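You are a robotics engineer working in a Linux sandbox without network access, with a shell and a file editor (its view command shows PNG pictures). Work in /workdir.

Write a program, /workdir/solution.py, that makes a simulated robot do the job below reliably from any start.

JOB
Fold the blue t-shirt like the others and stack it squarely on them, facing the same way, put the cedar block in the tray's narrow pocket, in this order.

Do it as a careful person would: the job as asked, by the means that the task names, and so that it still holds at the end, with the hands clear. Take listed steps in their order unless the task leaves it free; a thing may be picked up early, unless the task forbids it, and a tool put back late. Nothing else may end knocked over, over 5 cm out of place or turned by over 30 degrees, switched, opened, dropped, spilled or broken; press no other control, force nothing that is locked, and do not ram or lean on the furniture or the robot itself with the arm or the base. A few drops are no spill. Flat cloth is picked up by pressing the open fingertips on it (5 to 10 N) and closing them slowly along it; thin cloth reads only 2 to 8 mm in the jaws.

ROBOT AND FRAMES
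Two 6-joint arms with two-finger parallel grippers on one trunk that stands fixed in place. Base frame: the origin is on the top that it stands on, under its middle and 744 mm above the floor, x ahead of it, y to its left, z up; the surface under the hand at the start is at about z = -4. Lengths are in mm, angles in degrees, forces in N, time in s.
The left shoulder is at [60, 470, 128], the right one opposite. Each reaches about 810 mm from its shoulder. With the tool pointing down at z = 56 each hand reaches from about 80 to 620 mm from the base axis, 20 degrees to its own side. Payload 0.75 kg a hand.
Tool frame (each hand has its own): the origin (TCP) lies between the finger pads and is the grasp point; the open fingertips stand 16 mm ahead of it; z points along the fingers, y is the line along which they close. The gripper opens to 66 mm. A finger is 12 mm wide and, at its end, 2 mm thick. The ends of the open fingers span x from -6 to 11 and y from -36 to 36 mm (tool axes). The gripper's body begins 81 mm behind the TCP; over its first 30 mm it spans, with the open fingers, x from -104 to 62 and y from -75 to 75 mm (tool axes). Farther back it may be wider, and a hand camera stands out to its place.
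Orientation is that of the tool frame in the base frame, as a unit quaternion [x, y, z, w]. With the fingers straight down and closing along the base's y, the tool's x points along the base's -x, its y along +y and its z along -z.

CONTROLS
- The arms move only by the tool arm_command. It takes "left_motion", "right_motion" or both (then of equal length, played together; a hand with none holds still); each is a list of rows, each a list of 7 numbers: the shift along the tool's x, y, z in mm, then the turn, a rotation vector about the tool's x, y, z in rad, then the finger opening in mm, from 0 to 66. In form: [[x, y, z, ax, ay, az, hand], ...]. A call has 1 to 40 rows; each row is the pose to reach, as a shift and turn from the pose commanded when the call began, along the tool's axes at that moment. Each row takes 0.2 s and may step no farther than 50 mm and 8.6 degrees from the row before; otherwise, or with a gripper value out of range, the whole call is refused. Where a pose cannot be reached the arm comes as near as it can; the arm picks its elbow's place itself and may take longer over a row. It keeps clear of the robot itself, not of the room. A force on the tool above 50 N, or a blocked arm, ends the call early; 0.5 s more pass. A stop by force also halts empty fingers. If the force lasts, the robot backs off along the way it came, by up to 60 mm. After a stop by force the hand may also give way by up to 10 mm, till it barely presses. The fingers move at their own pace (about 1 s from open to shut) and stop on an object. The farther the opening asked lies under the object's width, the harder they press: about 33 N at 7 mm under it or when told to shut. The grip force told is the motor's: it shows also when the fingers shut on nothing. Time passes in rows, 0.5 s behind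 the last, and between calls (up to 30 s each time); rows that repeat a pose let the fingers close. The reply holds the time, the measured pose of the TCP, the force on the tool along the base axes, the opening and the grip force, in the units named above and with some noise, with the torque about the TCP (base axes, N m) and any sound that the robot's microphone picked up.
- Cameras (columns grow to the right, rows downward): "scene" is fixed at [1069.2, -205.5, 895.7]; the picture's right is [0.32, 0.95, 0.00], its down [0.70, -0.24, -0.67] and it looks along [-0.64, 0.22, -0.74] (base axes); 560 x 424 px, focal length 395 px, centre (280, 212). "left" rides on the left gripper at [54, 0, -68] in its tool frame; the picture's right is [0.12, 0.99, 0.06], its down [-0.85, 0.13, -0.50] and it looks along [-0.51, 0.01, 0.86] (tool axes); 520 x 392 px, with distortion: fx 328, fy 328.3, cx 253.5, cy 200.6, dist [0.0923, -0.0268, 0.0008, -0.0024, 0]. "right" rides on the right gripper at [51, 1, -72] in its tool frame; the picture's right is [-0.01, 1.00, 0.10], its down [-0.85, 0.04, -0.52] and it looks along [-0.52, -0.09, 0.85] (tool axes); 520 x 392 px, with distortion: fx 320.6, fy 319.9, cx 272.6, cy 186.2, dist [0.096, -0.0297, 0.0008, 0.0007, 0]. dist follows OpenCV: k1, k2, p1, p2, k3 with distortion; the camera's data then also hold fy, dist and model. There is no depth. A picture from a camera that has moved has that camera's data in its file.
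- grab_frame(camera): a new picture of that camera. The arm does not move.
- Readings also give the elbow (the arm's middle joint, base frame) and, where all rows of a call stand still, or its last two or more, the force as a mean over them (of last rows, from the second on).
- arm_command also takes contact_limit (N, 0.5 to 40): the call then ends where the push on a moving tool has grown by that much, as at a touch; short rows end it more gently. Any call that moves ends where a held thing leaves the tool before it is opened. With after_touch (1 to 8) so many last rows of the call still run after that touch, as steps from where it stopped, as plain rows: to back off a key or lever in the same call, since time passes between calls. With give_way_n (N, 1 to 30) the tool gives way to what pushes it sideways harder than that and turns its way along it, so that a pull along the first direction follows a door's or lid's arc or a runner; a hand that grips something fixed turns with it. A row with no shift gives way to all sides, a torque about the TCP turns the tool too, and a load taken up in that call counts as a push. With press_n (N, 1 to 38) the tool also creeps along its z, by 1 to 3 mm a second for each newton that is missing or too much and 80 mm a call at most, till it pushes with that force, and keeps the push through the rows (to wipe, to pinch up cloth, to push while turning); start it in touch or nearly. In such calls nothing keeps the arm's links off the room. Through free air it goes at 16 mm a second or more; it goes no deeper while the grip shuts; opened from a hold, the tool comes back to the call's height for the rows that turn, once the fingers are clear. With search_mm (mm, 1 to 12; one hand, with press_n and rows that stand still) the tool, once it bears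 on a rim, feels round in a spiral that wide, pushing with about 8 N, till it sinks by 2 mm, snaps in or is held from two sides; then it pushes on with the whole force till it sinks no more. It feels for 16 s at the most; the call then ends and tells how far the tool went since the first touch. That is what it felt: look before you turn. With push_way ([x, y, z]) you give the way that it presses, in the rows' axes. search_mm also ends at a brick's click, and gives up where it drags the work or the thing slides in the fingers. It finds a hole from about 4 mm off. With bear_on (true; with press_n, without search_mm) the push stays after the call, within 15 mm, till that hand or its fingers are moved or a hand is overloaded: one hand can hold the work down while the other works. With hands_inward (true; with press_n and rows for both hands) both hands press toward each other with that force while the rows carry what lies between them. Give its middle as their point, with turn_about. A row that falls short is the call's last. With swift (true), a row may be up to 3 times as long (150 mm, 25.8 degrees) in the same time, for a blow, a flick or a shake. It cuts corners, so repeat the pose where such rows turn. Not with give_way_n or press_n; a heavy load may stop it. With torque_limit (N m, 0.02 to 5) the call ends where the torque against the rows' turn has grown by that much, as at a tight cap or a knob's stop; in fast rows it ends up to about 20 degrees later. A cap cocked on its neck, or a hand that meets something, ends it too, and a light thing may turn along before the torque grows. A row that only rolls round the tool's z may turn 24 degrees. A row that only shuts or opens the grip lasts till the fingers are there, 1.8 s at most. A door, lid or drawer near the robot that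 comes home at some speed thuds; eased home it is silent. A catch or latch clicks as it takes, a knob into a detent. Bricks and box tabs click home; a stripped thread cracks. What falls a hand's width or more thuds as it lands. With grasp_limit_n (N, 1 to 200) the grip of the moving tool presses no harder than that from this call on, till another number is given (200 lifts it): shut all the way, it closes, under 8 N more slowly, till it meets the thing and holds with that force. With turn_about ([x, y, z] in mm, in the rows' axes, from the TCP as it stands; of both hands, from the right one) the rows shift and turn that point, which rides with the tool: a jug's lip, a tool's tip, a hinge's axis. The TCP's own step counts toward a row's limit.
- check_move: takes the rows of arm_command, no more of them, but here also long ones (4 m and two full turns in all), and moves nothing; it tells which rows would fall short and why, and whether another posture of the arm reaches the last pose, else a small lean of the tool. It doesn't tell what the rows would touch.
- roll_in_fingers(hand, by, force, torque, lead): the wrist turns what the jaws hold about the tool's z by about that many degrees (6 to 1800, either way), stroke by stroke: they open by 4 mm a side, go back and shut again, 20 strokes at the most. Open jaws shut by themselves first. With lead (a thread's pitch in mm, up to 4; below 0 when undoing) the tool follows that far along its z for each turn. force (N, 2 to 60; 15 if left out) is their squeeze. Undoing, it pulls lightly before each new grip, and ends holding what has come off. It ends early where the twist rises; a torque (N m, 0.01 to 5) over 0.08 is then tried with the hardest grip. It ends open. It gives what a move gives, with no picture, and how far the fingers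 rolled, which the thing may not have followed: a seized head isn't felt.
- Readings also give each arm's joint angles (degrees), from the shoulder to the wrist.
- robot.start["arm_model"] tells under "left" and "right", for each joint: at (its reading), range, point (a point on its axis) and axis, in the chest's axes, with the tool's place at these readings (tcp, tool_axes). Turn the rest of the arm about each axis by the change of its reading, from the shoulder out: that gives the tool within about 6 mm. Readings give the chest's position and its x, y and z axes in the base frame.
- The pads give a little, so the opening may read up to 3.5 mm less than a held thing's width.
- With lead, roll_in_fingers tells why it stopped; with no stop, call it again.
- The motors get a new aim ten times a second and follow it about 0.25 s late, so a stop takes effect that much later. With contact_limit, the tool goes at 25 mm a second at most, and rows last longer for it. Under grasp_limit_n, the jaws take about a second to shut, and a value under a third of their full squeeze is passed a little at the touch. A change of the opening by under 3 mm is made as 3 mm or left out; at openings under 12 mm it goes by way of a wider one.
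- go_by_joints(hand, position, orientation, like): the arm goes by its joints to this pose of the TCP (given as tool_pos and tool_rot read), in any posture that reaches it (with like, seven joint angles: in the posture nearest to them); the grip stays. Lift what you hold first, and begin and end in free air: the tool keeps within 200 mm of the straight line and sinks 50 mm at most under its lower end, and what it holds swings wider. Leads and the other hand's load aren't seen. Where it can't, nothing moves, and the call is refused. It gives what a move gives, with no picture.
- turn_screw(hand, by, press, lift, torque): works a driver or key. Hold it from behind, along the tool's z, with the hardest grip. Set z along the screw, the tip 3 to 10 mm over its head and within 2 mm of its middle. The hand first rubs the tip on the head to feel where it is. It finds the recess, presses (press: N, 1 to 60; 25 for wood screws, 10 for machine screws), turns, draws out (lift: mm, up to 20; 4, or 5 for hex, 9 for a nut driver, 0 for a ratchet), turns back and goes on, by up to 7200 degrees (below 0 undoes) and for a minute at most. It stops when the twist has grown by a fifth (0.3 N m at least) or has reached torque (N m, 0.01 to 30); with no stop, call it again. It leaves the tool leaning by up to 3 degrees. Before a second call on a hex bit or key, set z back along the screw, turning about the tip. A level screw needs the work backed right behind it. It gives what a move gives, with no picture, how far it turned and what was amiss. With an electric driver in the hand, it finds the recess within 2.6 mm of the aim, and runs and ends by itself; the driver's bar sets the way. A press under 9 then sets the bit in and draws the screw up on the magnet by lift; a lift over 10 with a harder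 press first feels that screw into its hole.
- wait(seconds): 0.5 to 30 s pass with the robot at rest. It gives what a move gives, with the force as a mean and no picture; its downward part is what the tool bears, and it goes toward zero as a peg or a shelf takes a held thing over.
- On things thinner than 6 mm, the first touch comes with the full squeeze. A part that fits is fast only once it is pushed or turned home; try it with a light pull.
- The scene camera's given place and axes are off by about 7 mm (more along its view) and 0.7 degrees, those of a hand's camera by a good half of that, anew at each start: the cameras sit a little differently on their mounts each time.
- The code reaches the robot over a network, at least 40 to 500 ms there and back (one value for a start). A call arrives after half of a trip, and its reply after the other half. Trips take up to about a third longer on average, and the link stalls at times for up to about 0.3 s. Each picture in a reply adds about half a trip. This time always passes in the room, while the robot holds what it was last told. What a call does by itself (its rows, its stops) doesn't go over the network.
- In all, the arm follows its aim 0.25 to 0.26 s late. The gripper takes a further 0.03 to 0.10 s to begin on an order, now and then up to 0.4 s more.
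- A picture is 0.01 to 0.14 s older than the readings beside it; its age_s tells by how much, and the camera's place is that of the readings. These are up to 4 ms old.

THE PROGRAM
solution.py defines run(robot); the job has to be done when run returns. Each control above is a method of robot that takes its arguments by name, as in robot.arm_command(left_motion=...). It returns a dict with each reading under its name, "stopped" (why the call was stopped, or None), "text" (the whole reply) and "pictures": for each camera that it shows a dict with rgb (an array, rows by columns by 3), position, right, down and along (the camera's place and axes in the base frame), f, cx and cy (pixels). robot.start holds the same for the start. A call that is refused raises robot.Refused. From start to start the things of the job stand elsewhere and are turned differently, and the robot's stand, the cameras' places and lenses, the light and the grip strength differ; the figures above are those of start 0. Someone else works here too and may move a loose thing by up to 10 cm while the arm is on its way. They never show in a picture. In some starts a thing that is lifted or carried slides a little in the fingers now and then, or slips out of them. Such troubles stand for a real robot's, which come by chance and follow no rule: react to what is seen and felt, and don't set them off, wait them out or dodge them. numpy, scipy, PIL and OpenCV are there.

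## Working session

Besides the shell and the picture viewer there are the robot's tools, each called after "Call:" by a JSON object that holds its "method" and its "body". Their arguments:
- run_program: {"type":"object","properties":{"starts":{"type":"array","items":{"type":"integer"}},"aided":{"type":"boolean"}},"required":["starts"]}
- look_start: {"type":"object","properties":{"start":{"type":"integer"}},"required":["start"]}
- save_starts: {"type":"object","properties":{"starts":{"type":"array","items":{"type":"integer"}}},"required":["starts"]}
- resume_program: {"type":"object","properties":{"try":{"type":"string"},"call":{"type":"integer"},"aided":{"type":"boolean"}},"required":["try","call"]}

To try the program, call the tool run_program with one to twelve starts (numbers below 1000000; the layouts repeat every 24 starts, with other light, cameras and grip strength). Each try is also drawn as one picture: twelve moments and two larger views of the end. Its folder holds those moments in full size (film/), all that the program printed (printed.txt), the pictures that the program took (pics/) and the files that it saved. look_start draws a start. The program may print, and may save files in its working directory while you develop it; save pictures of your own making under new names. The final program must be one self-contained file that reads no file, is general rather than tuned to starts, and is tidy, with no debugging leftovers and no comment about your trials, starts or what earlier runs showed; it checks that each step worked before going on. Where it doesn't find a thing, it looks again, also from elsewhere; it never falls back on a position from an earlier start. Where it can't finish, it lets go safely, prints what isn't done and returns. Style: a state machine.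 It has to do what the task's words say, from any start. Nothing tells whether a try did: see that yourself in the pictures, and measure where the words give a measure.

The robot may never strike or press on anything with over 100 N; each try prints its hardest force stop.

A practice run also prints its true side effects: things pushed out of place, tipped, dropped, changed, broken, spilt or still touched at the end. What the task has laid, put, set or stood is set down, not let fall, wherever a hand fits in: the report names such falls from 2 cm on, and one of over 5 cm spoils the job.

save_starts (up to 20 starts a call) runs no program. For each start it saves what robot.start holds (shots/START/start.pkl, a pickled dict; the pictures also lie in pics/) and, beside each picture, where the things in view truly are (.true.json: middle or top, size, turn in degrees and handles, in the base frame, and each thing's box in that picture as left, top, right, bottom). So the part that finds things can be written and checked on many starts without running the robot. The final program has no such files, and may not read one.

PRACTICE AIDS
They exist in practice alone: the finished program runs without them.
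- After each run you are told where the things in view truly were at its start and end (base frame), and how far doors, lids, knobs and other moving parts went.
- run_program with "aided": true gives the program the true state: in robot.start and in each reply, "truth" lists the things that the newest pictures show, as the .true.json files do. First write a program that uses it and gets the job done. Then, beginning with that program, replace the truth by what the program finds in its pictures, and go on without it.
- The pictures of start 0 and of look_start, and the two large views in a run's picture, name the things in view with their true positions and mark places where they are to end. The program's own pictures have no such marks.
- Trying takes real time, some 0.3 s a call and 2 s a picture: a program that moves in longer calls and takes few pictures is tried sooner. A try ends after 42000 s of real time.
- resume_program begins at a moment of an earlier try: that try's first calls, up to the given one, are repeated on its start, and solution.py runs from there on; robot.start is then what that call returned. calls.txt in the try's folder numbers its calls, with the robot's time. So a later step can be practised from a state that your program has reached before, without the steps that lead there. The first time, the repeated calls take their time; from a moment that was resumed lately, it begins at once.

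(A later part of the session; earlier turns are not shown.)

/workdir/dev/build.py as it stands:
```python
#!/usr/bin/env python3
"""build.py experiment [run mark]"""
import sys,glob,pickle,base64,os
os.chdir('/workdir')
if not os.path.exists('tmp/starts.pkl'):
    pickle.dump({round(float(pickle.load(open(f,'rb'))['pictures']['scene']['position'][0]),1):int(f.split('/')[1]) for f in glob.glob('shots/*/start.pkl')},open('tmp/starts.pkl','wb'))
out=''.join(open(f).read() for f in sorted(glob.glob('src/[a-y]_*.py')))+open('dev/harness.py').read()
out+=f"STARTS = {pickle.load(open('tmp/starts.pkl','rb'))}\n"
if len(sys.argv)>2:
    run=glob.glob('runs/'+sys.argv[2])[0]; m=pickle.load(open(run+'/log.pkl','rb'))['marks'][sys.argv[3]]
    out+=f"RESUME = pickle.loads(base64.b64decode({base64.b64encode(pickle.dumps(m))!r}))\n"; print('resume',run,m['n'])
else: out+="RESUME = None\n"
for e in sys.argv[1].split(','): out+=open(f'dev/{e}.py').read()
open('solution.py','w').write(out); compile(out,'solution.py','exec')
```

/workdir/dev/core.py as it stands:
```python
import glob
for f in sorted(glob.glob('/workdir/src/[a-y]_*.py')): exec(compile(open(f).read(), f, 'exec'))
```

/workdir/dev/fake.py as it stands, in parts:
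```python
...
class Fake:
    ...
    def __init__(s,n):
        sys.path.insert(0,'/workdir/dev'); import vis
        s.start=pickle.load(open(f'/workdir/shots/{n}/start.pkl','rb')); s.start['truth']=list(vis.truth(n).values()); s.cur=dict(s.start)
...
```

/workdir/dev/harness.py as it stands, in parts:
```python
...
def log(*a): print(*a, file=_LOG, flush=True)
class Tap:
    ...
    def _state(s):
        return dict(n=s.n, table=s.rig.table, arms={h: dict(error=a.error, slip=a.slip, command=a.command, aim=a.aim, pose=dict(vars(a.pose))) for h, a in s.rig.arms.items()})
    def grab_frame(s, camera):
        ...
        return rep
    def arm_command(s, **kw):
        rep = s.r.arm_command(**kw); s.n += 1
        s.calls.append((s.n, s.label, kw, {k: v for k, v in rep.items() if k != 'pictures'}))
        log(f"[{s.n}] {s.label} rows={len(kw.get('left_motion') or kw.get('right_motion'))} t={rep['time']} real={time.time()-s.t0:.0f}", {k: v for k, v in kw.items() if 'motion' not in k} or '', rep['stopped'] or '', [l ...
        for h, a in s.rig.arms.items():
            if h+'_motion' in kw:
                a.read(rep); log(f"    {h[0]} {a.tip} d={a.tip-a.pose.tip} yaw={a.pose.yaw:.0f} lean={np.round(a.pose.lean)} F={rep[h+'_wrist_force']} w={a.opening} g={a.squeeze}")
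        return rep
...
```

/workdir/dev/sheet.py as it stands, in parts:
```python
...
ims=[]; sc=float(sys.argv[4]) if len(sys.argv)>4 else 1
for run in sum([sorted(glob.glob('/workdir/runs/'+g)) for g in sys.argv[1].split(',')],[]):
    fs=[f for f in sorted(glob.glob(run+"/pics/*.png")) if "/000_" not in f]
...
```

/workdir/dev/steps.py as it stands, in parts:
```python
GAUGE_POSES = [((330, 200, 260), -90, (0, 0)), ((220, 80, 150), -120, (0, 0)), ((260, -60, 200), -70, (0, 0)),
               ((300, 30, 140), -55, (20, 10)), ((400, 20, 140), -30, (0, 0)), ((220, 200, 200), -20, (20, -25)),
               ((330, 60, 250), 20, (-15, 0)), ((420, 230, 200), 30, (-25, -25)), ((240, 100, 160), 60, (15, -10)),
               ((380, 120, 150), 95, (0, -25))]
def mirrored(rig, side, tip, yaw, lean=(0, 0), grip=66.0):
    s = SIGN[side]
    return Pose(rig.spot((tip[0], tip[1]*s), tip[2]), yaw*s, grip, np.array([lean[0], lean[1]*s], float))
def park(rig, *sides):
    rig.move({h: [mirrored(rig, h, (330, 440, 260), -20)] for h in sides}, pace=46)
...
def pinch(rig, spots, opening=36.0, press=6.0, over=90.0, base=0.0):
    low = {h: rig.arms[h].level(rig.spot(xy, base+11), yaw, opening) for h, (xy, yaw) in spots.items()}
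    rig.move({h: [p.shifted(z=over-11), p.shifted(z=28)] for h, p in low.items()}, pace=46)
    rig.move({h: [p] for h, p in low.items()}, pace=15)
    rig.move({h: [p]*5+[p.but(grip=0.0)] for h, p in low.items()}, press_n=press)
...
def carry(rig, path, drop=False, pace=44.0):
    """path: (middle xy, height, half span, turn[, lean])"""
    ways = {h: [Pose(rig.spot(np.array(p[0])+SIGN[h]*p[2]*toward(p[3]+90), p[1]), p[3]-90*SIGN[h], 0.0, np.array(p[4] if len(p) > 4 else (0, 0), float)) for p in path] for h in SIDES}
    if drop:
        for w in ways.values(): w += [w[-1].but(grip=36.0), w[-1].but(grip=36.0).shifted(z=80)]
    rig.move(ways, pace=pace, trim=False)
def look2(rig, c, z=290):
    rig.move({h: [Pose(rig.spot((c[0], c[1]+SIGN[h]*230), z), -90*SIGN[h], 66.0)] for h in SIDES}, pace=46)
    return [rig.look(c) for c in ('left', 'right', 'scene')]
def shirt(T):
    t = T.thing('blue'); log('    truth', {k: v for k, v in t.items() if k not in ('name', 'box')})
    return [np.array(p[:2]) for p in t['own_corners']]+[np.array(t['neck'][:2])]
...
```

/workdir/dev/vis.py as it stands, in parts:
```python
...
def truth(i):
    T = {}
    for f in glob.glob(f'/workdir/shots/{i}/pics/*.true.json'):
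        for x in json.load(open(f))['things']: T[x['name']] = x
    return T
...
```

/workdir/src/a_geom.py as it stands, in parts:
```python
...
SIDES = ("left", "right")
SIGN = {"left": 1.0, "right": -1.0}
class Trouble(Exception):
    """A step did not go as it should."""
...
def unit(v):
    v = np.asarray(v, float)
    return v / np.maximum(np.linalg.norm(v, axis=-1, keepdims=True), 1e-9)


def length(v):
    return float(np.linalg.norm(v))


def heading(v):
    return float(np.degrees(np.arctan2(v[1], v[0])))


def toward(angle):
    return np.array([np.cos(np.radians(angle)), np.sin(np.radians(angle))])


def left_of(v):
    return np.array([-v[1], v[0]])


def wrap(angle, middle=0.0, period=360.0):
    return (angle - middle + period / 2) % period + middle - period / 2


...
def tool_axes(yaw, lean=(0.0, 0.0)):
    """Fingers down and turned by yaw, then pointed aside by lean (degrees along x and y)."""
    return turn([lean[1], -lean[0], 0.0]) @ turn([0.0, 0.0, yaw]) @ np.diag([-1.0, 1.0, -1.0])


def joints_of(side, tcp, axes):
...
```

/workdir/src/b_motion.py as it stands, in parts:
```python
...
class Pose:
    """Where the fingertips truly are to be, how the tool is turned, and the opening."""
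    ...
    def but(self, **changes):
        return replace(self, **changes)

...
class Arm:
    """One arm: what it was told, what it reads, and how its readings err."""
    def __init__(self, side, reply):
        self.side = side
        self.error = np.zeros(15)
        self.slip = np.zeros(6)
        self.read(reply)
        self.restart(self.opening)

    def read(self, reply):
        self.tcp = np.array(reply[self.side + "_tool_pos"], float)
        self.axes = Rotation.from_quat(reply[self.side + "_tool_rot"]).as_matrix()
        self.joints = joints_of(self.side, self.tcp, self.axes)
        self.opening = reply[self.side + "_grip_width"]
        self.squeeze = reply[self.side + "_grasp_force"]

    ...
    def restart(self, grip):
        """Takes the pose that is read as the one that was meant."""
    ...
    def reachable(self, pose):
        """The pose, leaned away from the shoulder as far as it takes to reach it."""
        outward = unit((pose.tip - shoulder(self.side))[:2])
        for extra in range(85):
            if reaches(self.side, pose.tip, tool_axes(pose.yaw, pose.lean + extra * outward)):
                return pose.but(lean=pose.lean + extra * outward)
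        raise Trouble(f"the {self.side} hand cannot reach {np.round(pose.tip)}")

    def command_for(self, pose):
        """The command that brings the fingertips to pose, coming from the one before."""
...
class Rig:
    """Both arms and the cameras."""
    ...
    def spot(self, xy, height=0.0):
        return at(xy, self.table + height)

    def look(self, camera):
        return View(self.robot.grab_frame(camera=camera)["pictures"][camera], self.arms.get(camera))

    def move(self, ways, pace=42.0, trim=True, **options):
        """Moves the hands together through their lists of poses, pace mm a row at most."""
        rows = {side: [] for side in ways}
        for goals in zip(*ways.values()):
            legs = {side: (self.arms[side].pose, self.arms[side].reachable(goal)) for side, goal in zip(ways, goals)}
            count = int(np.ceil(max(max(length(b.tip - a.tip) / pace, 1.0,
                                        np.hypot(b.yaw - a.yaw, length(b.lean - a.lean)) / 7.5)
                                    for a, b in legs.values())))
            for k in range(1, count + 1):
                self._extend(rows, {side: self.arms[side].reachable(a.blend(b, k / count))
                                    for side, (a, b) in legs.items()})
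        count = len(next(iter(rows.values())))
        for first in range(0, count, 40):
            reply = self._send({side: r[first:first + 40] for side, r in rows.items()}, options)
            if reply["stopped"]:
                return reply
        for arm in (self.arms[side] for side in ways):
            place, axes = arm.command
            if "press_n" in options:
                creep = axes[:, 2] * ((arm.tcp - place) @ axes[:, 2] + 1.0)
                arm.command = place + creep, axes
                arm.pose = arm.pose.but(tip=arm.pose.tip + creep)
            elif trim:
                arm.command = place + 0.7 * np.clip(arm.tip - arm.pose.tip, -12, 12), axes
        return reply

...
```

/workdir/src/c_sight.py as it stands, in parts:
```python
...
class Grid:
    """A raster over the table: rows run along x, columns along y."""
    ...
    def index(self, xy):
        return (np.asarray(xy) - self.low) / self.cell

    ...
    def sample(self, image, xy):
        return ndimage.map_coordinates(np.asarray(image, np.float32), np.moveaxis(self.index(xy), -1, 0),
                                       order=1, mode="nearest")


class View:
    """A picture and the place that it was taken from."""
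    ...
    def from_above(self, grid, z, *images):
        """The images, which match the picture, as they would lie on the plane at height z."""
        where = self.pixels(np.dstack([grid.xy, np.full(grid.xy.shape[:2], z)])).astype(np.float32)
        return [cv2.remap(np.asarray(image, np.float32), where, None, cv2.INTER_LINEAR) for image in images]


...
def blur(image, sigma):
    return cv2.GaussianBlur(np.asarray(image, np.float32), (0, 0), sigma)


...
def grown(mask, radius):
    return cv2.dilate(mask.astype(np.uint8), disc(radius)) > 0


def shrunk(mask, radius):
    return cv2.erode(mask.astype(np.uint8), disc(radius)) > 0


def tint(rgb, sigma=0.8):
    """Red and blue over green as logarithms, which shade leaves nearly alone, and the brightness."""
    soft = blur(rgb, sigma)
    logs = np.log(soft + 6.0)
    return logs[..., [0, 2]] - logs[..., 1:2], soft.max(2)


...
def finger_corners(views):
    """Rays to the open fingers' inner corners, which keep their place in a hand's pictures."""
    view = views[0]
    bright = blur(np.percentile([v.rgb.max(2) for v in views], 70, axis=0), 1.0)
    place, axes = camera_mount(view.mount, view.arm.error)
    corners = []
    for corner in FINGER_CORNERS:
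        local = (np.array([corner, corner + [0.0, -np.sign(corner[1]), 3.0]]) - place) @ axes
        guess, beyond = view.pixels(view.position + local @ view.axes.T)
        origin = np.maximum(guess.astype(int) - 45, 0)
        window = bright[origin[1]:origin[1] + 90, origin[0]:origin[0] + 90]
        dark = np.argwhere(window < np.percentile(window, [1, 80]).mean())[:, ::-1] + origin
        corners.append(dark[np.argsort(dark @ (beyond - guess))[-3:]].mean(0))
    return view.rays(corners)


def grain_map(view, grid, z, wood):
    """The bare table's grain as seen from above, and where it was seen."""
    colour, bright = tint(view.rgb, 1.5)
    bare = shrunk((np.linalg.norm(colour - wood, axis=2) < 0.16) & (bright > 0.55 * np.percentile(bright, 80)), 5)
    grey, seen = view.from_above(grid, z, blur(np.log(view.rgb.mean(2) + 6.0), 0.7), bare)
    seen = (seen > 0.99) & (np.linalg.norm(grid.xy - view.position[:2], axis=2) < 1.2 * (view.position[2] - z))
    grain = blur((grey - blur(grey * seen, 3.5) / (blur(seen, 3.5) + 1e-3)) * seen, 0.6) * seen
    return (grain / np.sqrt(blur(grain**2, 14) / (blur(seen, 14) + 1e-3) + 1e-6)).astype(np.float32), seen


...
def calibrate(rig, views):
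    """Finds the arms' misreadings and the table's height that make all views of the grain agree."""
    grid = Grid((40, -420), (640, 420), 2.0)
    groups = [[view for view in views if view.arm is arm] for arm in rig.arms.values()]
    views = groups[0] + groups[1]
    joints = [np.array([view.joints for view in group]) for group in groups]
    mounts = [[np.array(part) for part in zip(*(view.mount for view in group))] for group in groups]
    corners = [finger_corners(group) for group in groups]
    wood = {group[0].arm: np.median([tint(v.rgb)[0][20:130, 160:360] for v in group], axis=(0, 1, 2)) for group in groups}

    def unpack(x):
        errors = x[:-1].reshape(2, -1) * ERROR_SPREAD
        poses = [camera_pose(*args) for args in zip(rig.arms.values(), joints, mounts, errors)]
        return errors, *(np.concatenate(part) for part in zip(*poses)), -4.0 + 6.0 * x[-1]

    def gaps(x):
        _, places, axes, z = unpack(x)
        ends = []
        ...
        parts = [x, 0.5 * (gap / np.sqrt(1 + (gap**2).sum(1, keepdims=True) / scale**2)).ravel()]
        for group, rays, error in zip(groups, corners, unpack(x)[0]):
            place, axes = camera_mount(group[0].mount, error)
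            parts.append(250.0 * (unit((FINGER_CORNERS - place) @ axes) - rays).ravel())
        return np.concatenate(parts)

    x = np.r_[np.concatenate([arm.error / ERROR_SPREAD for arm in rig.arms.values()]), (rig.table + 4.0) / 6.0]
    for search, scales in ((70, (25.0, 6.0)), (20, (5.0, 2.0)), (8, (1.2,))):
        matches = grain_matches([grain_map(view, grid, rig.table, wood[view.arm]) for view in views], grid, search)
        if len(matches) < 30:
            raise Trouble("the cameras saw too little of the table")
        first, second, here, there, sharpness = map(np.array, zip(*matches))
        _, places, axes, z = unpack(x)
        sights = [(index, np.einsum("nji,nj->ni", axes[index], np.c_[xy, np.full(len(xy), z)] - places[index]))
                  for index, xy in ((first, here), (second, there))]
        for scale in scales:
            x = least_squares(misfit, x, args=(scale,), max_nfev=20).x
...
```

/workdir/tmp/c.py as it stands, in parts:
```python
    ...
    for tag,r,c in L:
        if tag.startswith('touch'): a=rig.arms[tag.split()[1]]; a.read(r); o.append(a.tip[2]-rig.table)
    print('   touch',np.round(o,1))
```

View /workdir/tmp/v.png

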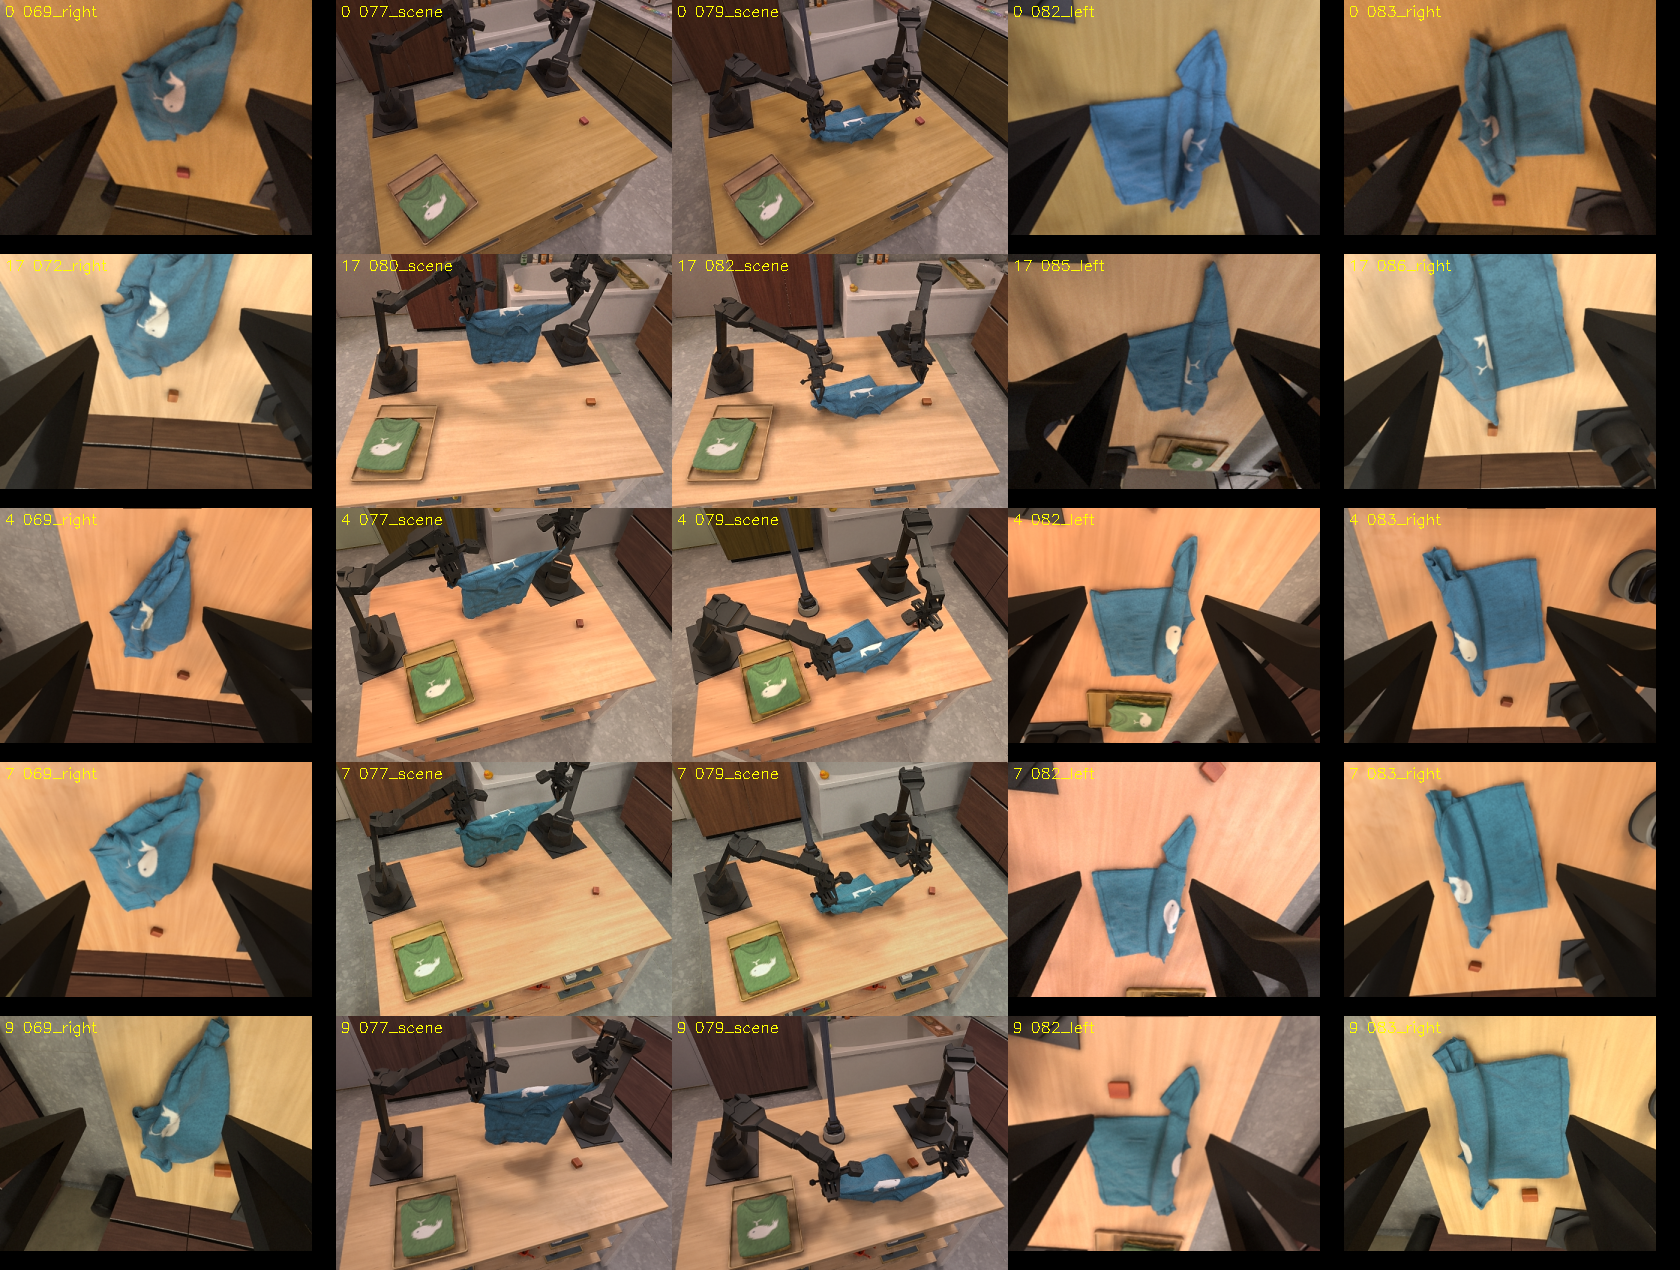

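```bash
cd /workdir && python3 -c "
import pickle
L=pickle.load(open('runs/012_start2/log.pkl','rb')); print(L['calls'][0][3]['right_joint angles'],L['calls'][0][3]['right_elbow'])"
cat > src/d_shapes.py <<'E'
# ---------------------------------------------------------------- outlines on the table

class Outline:
    """The footprint of a thing on a grid, with its rim as evenly spaced points, anticlockwise."""

    def __init__(self, grid, mask):
        self.grid, self.mask = grid, mask
        self.points = grid.xy[mask]
        self.middle = self.points.mean(0)
        self.area = len(self.points) * grid.cell**2
        rim = max(cv2.findContours(mask.astype(np.uint8), cv2.RETR_EXTERNAL, cv2.CHAIN_APPROX_NONE)[0], key=len)
        rim = ndimage.gaussian_filter1d(grid.place(rim[:, 0, ::-1]), 1.5, axis=0, mode="wrap")
        run = np.r_[0, np.cumsum(np.linalg.norm(np.diff(rim, axis=0), axis=1))]
        self.rim = np.stack([np.interp(np.arange(run[-1]), run, c) for c in rim.T], 1)
        self.depths = (ndimage.distance_transform_edt(mask) - ndimage.distance_transform_edt(~mask)) * grid.cell

    def depth(self, xy):
        """How far inside the outline points lie."""
        return self.grid.sample(self.depths, np.atleast_2d(xy))

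    def along(self, index):
        return self.rim[np.asarray(index).astype(int) % len(self.rim)]


def largest_part(mask):
    labels, count = ndimage.label(mask)
    if not count:
        return mask
    return ndimage.binary_fill_holes(labels == 1 + np.bincount(labels.ravel())[1:].argmax())


def blueness(view):
    """+1 on blue cloth, -1 on what is surely something else, 0 on the dark hands."""
    colour, bright = tint(view.rgb)
    blue = (colour[..., 1] - colour[..., 0] > 0.3) & (colour[..., 0] < -0.2) & (bright > 18)
    return np.where(view.arm.hidden, 0.0, np.where(blue, 1.0, -1.0 * (bright > 0.42 * np.percentile(bright, 85))))


def find_shirt(rig, views):
    grid = Grid((0, -330), (800, 760), 1.5)
    votes = np.array([view.from_above(grid, rig.table + 4.0, blueness(view))[0] for view in views])
    blue = votes.max(0) > 0.3
    mask = largest_part(grown(shrunk(shrunk(grown(blue & (votes.min(0) > -0.6), 2), 2), 1), 1))
    if mask.sum() * grid.cell**2 < 9000:
        raise Trouble("the blue shirt is not in sight")
    return Outline(grid, mask)


E
python3 - <<'E'
s=open('src/c_sight.py').read()
s=s.replace('''    bright = blur(np.percentile([v.rgb.max(2) for v in views], 70, axis=0), 1.0)
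''','''    bright = blur(np.percentile([v.rgb.max(2) for v in views], 80, axis=0), 1.0)
    view.arm.hidden = grown(bright < 0.5 * np.percentile(bright, 80), 5)
''')
open('src/c_sight.py','w').write(s)
s=open('src/b_motion.py').read()
s=s.replace('''        self.slip = np.zeros(6)
''','''        self.slip = np.zeros(6)
        self.hidden = False
''')
s=s.replace('''    def move(self, ways''','''    def swing(self, side, pose):
        """Takes a hand through free air to pose by its joints, with the elbow up."""
        arm = self.arms[side]
        pose = arm.reachable(pose.but(grip=arm.pose.grip))
        place, axes = arm.command_for(pose)
        like = np.insert(arm.aim * [-SIGN[side], 1, 1, -SIGN[side], 1, -SIGN[side]], 2, 0.0)
        reply = self.robot.go_by_joints(hand=side, position=place.tolist(), like=like.tolist(),
                                        orientation=Rotation.from_matrix(axes).as_quat().tolist())
        arm.read(reply)
        if reply["stopped"]:
            arm.restart(pose.grip)
            raise Trouble(f"a move ended early: {reply['stopped']}")
        arm.pose, arm.command = pose, (place, axes)

    def move(self, ways''')
open('src/b_motion.py','w').write(s)
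s=open('dev/harness.py').read()
s=s.replace("dict(error=a.error, slip","dict(hidden=a.hidden, error=a.error, slip")
open('dev/harness.py','w').write(s)
s=open('dev/fake.py').read()
s=s.replace("    def arm_command","    def go_by_joints(s,hand,position,orientation,like):\n        s.cur[hand+'_tool_pos']=position; s.cur[hand+'_tool_rot']=orientation; return dict(s.cur)\n    def arm_command")
open('dev/fake.py','w').write(s)
E
cat >> dev/core.py <<'E'
import pickle, types, os, sys
sys.path.insert(0, '/workdir/dev'); import vis
np.set_printoptions(precision=1, suppress=True, linewidth=190)
def load(run):
    """rig stub and views of a dev run"""
    L = pickle.load(open(run+'/log.pkl', 'rb')); arms = {}
    for h in SIDES:
        a = arms[h] = Arm.__new__(Arm); a.side = h; a.hidden = False
        for m in L['marks'].values(): a.hidden = m['arms'][h].get('hidden', False)
        G = [v['picture']['rgb'].max(2) for v in L['views'] if v['camera'] == h and v['label'] == 'gauge']
        if G and a.hidden is False: b = blur(np.percentile(G, 80, axis=0), 1.0); a.hidden = grown(b < .5*np.percentile(b, 80), 5)
    V = []
    for v in L['views']:
        a = arms.get(v['camera'])
        if a: vars(a).update(v['arm'])
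        w = View(v['picture'], a); w.label, w.n, w.camera, w.truth = v['label'], v['n'], v['camera'], {t['name']: t for t in v['truth'] or []}; V.append(w)
    rig = Rig.__new__(Rig); rig.arms = arms; rig.left, rig.right = arms.values(); rig.table = L['views'][-1]['table'] if V else 0
    return rig, V, L
def runs(g): return sum([sorted(glob.glob('/workdir/runs/'+x), key=lambda r: (r.split('_start')[0], int(r.split('_start')[1]))) for x in g.split(',')], [])
def mosaic(views, grid, z):
    acc = 0; W = 1e-6
    for v in views:
        w = ndimage.distance_transform_edt(np.pad(~(v.arm.hidden if v.arm else np.zeros(v.rgb.shape[:2], bool)), 1))[1:-1, 1:-1]
        im, w = v.from_above(grid, z, v.rgb*190/np.percentile(v.rgb, 92), np.minimum(w, 15))
        w = w/((grid.xy-v.position[:2])**2).sum(2).clip(1e4)**3*1e18; acc = acc+im*w[..., None]; W = W+w
    return np.ascontiguousarray(np.clip(acc/W[..., None], 0, 255).astype(np.uint8)[..., ::-1])
def px(grid, p): return np.round(grid.index(np.asarray(p)[..., :2])[..., ::-1]).astype(np.int32)
def dot(im, grid, p, c=(0, 0, 255), r=3): cv2.circle(im, tuple(map(int, px(grid, p))), r, c, -1)
def line(im, grid, P, c=(0, 255, 255), closed=True): cv2.polylines(im, [px(grid, P)], closed, c)
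def text(im, t, row=0): cv2.putText(im, str(t), (4, 16+16*row), 0, 0.5, (0, 0, 0), 3); cv2.putText(im, str(t), (4, 16+16*row), 0, 0.5, (0, 255, 255), 1)
def show(ims, n, f='v'): cv2.imwrite(f'/workdir/tmp/{f}.png', vis.grid(ims, n))
E
cat > dev/tops.py <<'E'
"""tops.py runs labels cell columns"""
from core import *
ims=[]; cell=float(sys.argv[3])
for run in runs(sys.argv[1]):
    rig,V,L=load(run)
    for lab in sys.argv[2].split(','):
        W=[v for v in V if v.label==lab.rstrip('<') and v.arm]
        W=W[:3] if lab.endswith('<') else W[-2:]
        if not W: continue
        try: o=find_shirt(rig,W)
        except Trouble: continue
        c=(o.points.min(0)+o.points.max(0))/2; R=float(sys.argv[5]) if len(sys.argv)>5 else 260
        g=Grid(c-R,c+R,cell); im=mosaic(W,g,rig.table+4); line(im,g,o.rim)
        t=W[-1].truth.get('blue whale t-shirt')
        if t:
            for p in t['own_corners']+[t['neck']]: dot(im,g,p,r=2)
        text(im,run.split('start')[1]+' '+lab); ims.append(im)
show(ims,int(sys.argv[4]))
E
python3 dev/tops.py '012*' 'drag<,drag,spread' 1.6 5
```

```text
[29.7, 43.4, 0.0, 3.8, 3.0, 126.4, 17.1] [277.1, -346.1, 305.0]
```

View /workdir/tmp/v.png

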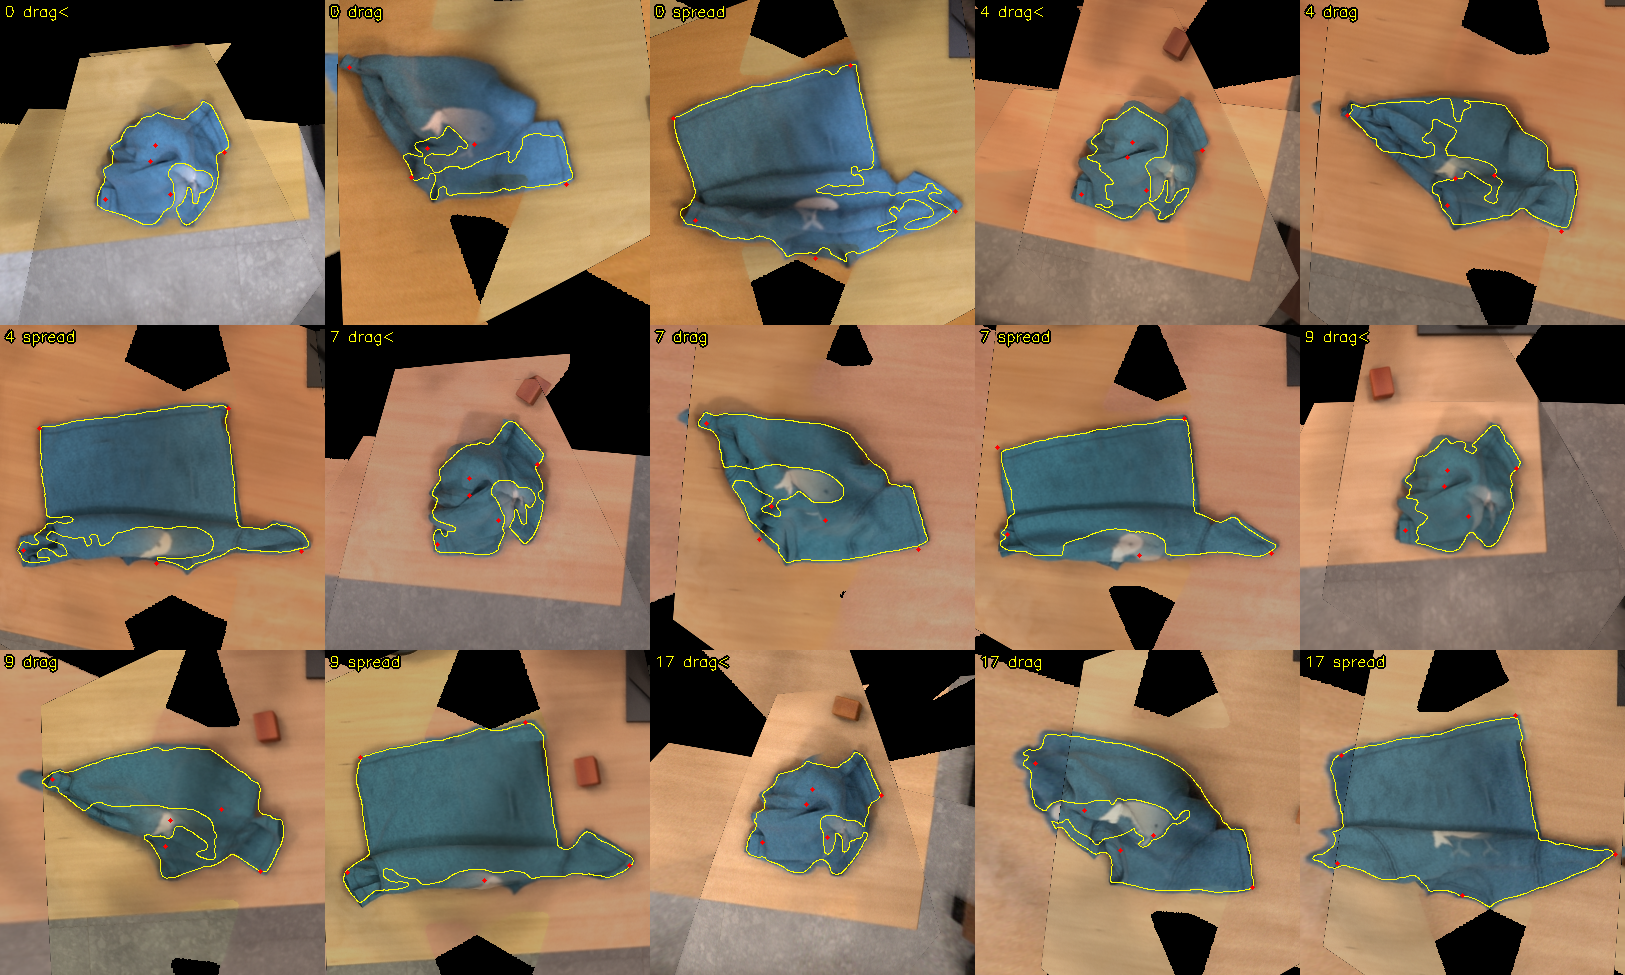

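```bash
cd /workdir && cat > tmp/h.py <<'E'
import sys; sys.path.insert(0,'dev')
from core import *
ims=[]
for run in runs('012*'):
    rig,V,L=load(run)
    if not V: continue
    for h in SIDES:
        G=[v for v in V if v.camera==h and v.label=='gauge']; wood=np.median([tint(v.rgb)[0][20:130,160:360] for v in G],axis=(0,1,2))
        W=[v for v in V if v.camera==h and v.label!='gauge']
        for v in (W[0],W[-1]):
            c,b=tint(v.rgb); d=c[...,1]-c[...,0]; w=wood[1]-wood[0]; m=(d-w>0.9)&(c[...,0]<-.25)&(b>30); bl=np.median(c[m],axis=0)
            t=(d-w)/(bl[1]-bl[0]-w); print(run[-8:],h,np.round(wood,2).tolist(),np.round(bl,2).tolist())
            im=cv2.applyColorMap((np.clip(t,0,1)*255).astype(np.uint8),cv2.COLORMAP_JET); im[v.arm.hidden]=0; ims.append(cv2.resize(im,None,fx=.75,fy=.75))
show(ims,4)
E
python3 tmp/h.py | sed -E 's/([0-9]\.[0-9]{2})[0-9]+/\1/g'
```

```text
2_start0 left [0.18, -0.41] [-0.40, 0.27]
2_start0 left [0.18, -0.41] [-0.40, 0.27]
2_start0 right [0.37, -0.57] [-0.28, 0.07]
2_start0 right [0.37, -0.57] [-0.28, 0.07]
2_start4 left [0.37, -0.40] [-0.34, 0.09]
2_start4 left [0.37, -0.40] [-0.31, 0.09]
2_start4 right [0.37, -0.40] [-0.40, 0.17]
2_start4 right [0.37, -0.40] [-0.40, 0.18]
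2_start7 left [0.34, -0.23] [-0.37, 0.11]
2_start7 left [0.34, -0.23] [-0.37, 0.12]
2_start7 right [0.31, -0.37] [-0.46, 0.10]
2_start7 right [0.31, -0.37] [-0.50, 0.11]
2_start9 left [0.31, -0.31] [-0.37, 0.07]
2_start9 left [0.31, -0.31] [-0.37, 0.07]
2_start9 right [0.20, -0.41] [-0.41, 0.07]
2_start9 right [0.20, -0.41] [-0.43, 0.07]
_start17 left [0.27, -0.31] [-0.37, 0.17]
_start17 left [0.27, -0.31] [-0.36, 0.15]
_start17 right [0.18, -0.28] [-0.34, 0.10]
_start17 right [0.18, -0.28] [-0.36, 0.10]
```

View /workdir/tmp/v.png

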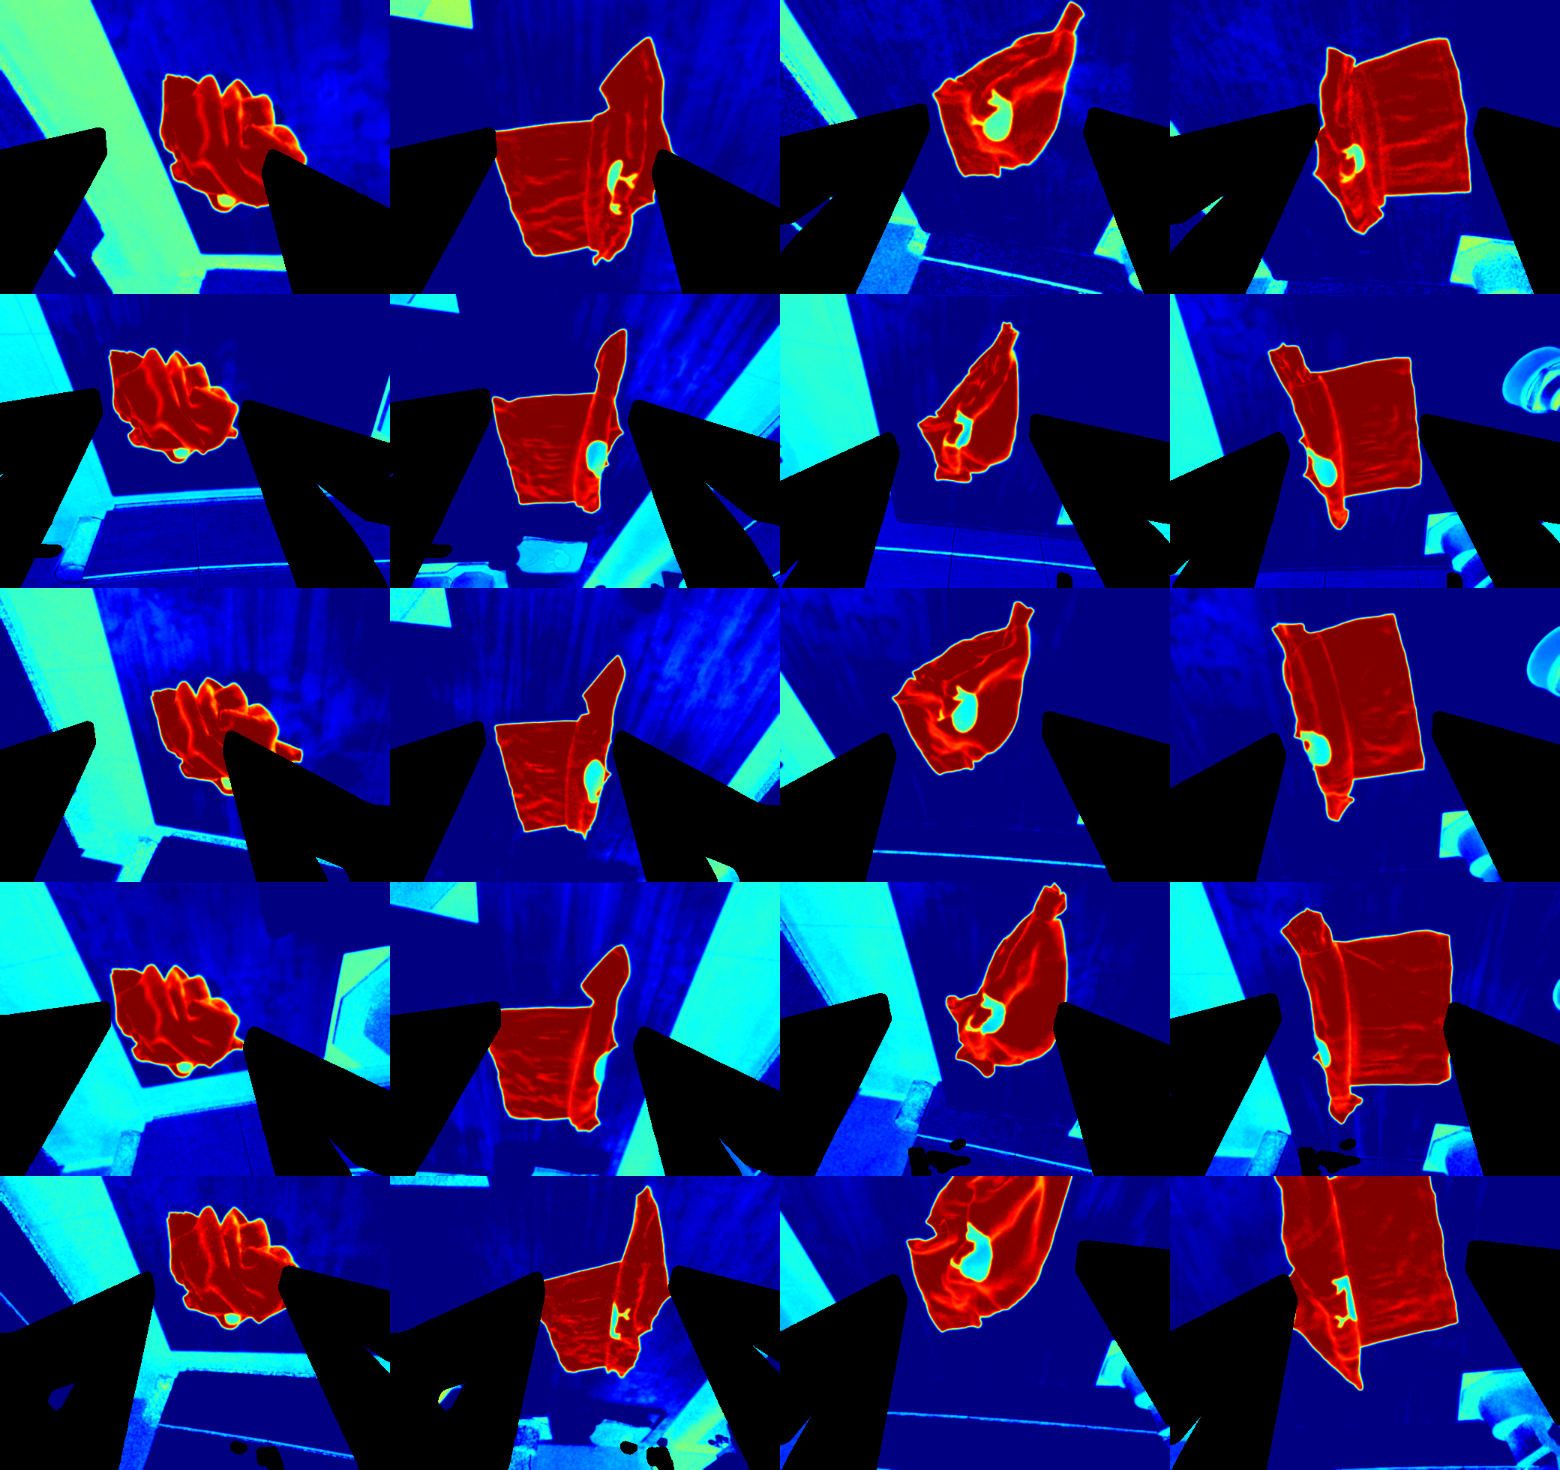

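```bash
cd /workdir && python3 - <<'E'
s=open('src/d_shapes.py').read()
a=s.index('def blueness'); b=s.index('def find_shirt')
s=s[:a]+'''def cloth_votes(view, likeness):
    """+1 on the cloth whose colour scores highest, print included, -1 on the table, 0 on all else."""
    colour, bright = tint(view.rgb)
    clear = ~view.arm.hidden & (bright > 0.1 * np.percentile(bright, 85))
    score = ndimage.minimum_filter(np.where(clear, likeness(colour[..., 0], colour[..., 1]), -9.0), 5)
    best = np.percentile(score, 99.3)
    if best < 0:
        return np.zeros_like(bright)
    own = np.median(colour[score > best - 0.1], axis=0)
    share = (colour - view.arm.wood) @ (own - view.arm.wood) / length(own - view.arm.wood)**2
    cloth = grown(shrunk(clear & (np.linalg.norm(colour - own, axis=2) < 0.2), 1), 1)
    labels, count = ndimage.label(grown(shrunk((share > 0.22) & ~cloth & ~view.arm.hidden, 2), 2))
    for label in np.unique(labels[grown(cloth, 2)])[1:]:
        part = labels == label
        if cloth[grown(part, 2) & ~part & ~view.arm.hidden].mean() > 0.4:
            cloth |= part
    cloth |= grown(cloth, 3) & (share > 0.5)
    return np.where(view.arm.hidden, 0.0, np.where(cloth, 1.0, -1.0 * (clear & (share < 0.22))))


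def blue(red, blue):
    return blue - red - 0.22


'''+s[b:].replace('blueness(view)','cloth_votes(view, blue)').replace("blue = votes.max(0) > 0.3","seen = votes.max(0) > 0.3").replace("grown(blue &","grown(seen &")
open('src/d_shapes.py','w').write(s)
s=open('src/c_sight.py').read()
s=s.replace('''    wood = {group[0].arm: np.median([tint(v.rgb)[0][20:130, 160:360] for v in group], axis=(0, 1, 2)) for group in groups}
''','''    for group in groups:
        group[0].arm.wood = np.median([tint(view.rgb)[0][20:130, 160:360] for view in group], axis=(0, 1, 2))
''').replace("rig.table, wood[view.arm])","rig.table)").replace("def grain_map(view, grid, z, wood)","def grain_map(view, grid, z)").replace("colour - wood, axis=2","colour - view.arm.wood, axis=2")
open('src/c_sight.py','w').write(s)
s=open('src/b_motion.py').read()
s=s.replace("        self.hidden = False\n","        self.hidden = self.wood = None\n")
open('src/b_motion.py','w').write(s)
s=open('dev/harness.py').read()
s=s.replace("dict(hidden=a.hidden,","dict(hidden=a.hidden, wood=a.wood,")
open('dev/harness.py','w').write(s)
s=open('dev/core.py').read()
s=s.replace("a.hidden = m['arms'][h].get('hidden', False)","a.hidden = m['arms'][h].get('hidden', False); a.wood = m['arms'][h].get('wood')\n        if a.wood is None and L['views']: a.wood = np.median([tint(v['picture']['rgb'])[0][20:130,160:360] for v in L['views'] if v['camera'] == h and v['label'] == 'gauge'],axis=(0,1,2))")
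open('dev/core.py','w').write(s)
E
python3 dev/tops.py '012*' 'drag<,drag,spread' 1.6 5
cat > dev/x2.py <<'E'
def gauge(rig, T):
    for h in SIDES: rig.swing(h, mirrored(rig, h, (330, 440, 260), -20))
    rig.look('scene')
    views = []
    for h in SIDES:
        for p in GAUGE_POSES:
            rig.move({h: [mirrored(rig, h, *p)]}, pace=46, trim=False); views.append(rig.look(h))
        park(rig, h)
    log('cal', calibrate(rig, views), rig.table, rig.left.error, rig.right.error)
def spread(rig, T):
    rig.look('scene'); hl, hr, a, b, n = shirt(T)
    ua, ub = unit(n-a), unit(n-b)
    pinch(rig, {'right': (a+ua*12+left_of(ua)*5, heading(ua)+15), 'left': (b+ub*15-left_of(ub)*12, heading(ub))}, 44.0)
    y, w = 130, 222
    carry(rig, [((380, y), 190, 205, 0), ((300, y), 335, w, 0), ((170, y), 335, w, -6), ((150, y), 270, w, -6), ((290, y), 180, w, -6), ((430, y), 70, w, -6), ((470, y), 14, w, -6)], drop=True)
    look2(rig, (320, y)); shirt(T)
def relay(rig, T):
    rig.look('scene'); hl, hr, a, b, n = shirt(T)
    v = unit(hl-hr); u = -left_of(v); A = heading(u)
    pinch(rig, {'left': (hl+u*10-v*16, A-90), 'right': (hr+u*10+v*16, A+90)})
    w = length(rig.left.tip-rig.right.tip)/2+2
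    carry(rig, [((260, 90), 170, w, 0), ((380, 50), 400, w, 0), ((540, 30), 385, w, 0)]); rig.look('scene'); shirt(T)
    carry(rig, [((560, 30), 330, w, 0), ((400, 70), 170, w, 0), ((250, 100), 45, w, 0), ((150, 110), 12, w, 0)], drop=True)
    look2(rig, (320, 90)); shirt(T)
def sides(rig, T):
    o = find_shirt(rig, [rig.look(h) for h in SIDES]); rig.look('scene'); hl, hr, a, b, n = shirt(T)
    m = (hl+hr)/2; u = unit(n-m); v = left_of(u)
    def edge(p, d):
        q = p+np.arange(-60, 60)[:, None]*d
        return q[np.nonzero(o.depth(q) > 0)[0][-1]]
    hem, sh = edge(m-v*72, -u)+u*16, edge(n-v*86, u)-u*18
    A = heading(sh-hem)
    pinch(rig, {'left': (hem, A), 'right': (sh, A)})
    half = max(length(rig.left.tip-rig.right.tip), 318)/2+2; log('half', half, length(rig.left.tip-rig.right.tip))
    def pts(c, A, sl, zl, sr, zr, lean=0, grip=0.0):
        u = toward(A); v = left_of(u)
        return [Pose(rig.spot(c-u*half+v*sl, zl), A, grip, v*lean), Pose(rig.spot(c+u*half+v*sr, zr), A, grip, v*lean)]
    def go(P): rig.move({'left': [p[0] for p in P], 'right': [p[1] for p in P]}, trim=False, pace=44)
    c = np.array([290., 110]); B = -50; d = 20
    go([pts((hem+sh)/2, A, 30, 120, 30, 120), pts(c, B+15, -60, 300, -60, 320), pts(c, B, -100, 285, -100, 320)]); rig.look('scene'); shirt(T)
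    go([pts(c, B, 102+d, 105, 113+d, 140)]); rig.look('scene'); shirt(T)
    go([pts(c, B, 20, 85, 15, 105, 15), pts(c, B, -35, 42, -48, 50, 30), pts(c, B, -57, 12, -73, 12, 35), pts(c, B, -57, 18, -73, 18, 35, 24.0), pts(c, B, -100, 80, -116, 80, 35, 24.0)])
    look2(rig, (300, 100)); shirt(T)
def stack(rig, T):
    o = find_shirt(rig, [rig.look(h) for h in SIDES]); rig.look('scene'); hl, hr, a, b, n = shirt(T)
    u = np.linalg.eigh(np.cov(o.points.T))[1][:, 1]; u *= np.sign(u@(n-o.middle))
    top = ((o.points-o.middle)@u).max(); p = o.middle+u*(top-220)
    g = [t for t in T.start['truth']+T.truth if 'pocket' in t['name']][0]; w = toward(g['yaw']-90); c = np.array(g['top'][:2])+w*150
    park(rig, 'left')
    pinch(rig, {'right': (p, heading(u)+90)}, 44.0, 8.0)
    y0 = rig.right.pose.yaw; y1 = wrap(heading(-w)+90, y0-150)
    P = lambda s, z, lean=0, g=0.0: Pose(rig.spot(c+w*s, z), y1, g, -w*lean)
    rig.move({'right': [Pose(rig.spot(p, 290), y0, 0.0)]}, trim=False); rig.look('scene'); shirt(T)
    rig.move({'right': [P(-105, 285)]}, trim=False); rig.look('scene')
    rig.move({'right': [P(-105, 235), P(70, 75, 20), P(92, 55, 30), P(92, 60, 30, 30.0), P(130, 130, 30, 30.0), P(60, 300, 0, 66.0)]}, trim=False); rig.look('scene'); rig.look('right'); shirt(T)
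STEPS = [gauge, drag, spread, relay, sides, stack]
E
python3 - <<'E'
s=open('/workdir/dev/x2.py').read()
s=s.replace("pinch(rig, {'right': (p, heading(u)+90)}, 44.0, 8.0)","pinch(rig, {'right': (p, wrap(heading(u)+90, 50))}, 44.0, 8.0)")
open('/workdir/dev/x2.py','w').write(s)
E
dev/build.py steps,x2; cat > tmp/r.py <<'E'
import sys; sys.path.insert(0,'dev')
from core import *
rig=Rig(types.SimpleNamespace(start=pickle.load(open('shots/4/start.pkl','rb'))))
for h,p,yaw in (('right',(540,-100,385),90),('left',(540,160,385),-90),('right',(560,-100,330),90),('right',(390,-30,320),-35),('right',(320,-80,320),-50),('left',(110,170,285),-50),('right',(495,70,140),-50),('right',(220,-270,285),-94),('right',(400,-400,60),-128)):
    P=rig.arms[h].reachable(Pose(np.array(p,float),yaw,0)); R=tool_axes(P.yaw,P.lean); print(h,p,P.lean,joints_of(h,P.tip-16*R[:,2],R))
E
python3 tmp/r.py
```

```text
right (540, -100, 385) [42.8 33. ] [ 37.6  19.6  46.5   0.   59.8 -52.4]
left (540, 160, 385) [ 39.5 -25.5] [-32.9  17.2  46.1   0.   69.8  57.1]
right (560, -100, 330) [38.6 28.6] [ 36.5  24.3  46.8  -0.   61.  -53.5]
right (390, -30, 320) [18.6 24.8] [53.1 20.9 45.9  0.  82.2 88.1]
right (320, -80, 320) [ 7.8 11.6] [ 56.3  17.6  46.    0.  102.4 106.3]
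left (110, 170, 285) [0. 0.] [-80.5  -9.1  86.2   0.  102.9 -30.5]
right (495, 70, 140) [25.7 31.9] [ 51.1  44.1  45.7   0.   49.2 101.1]
right (220, -270, 285) [0. 0.] [ 51.3 -18.   94.8  -0.  103.3 145.3]
right (400, -400, 60) [0. 0.] [ 11.6   4.8 114.3   0.   60.8 139.6]
```

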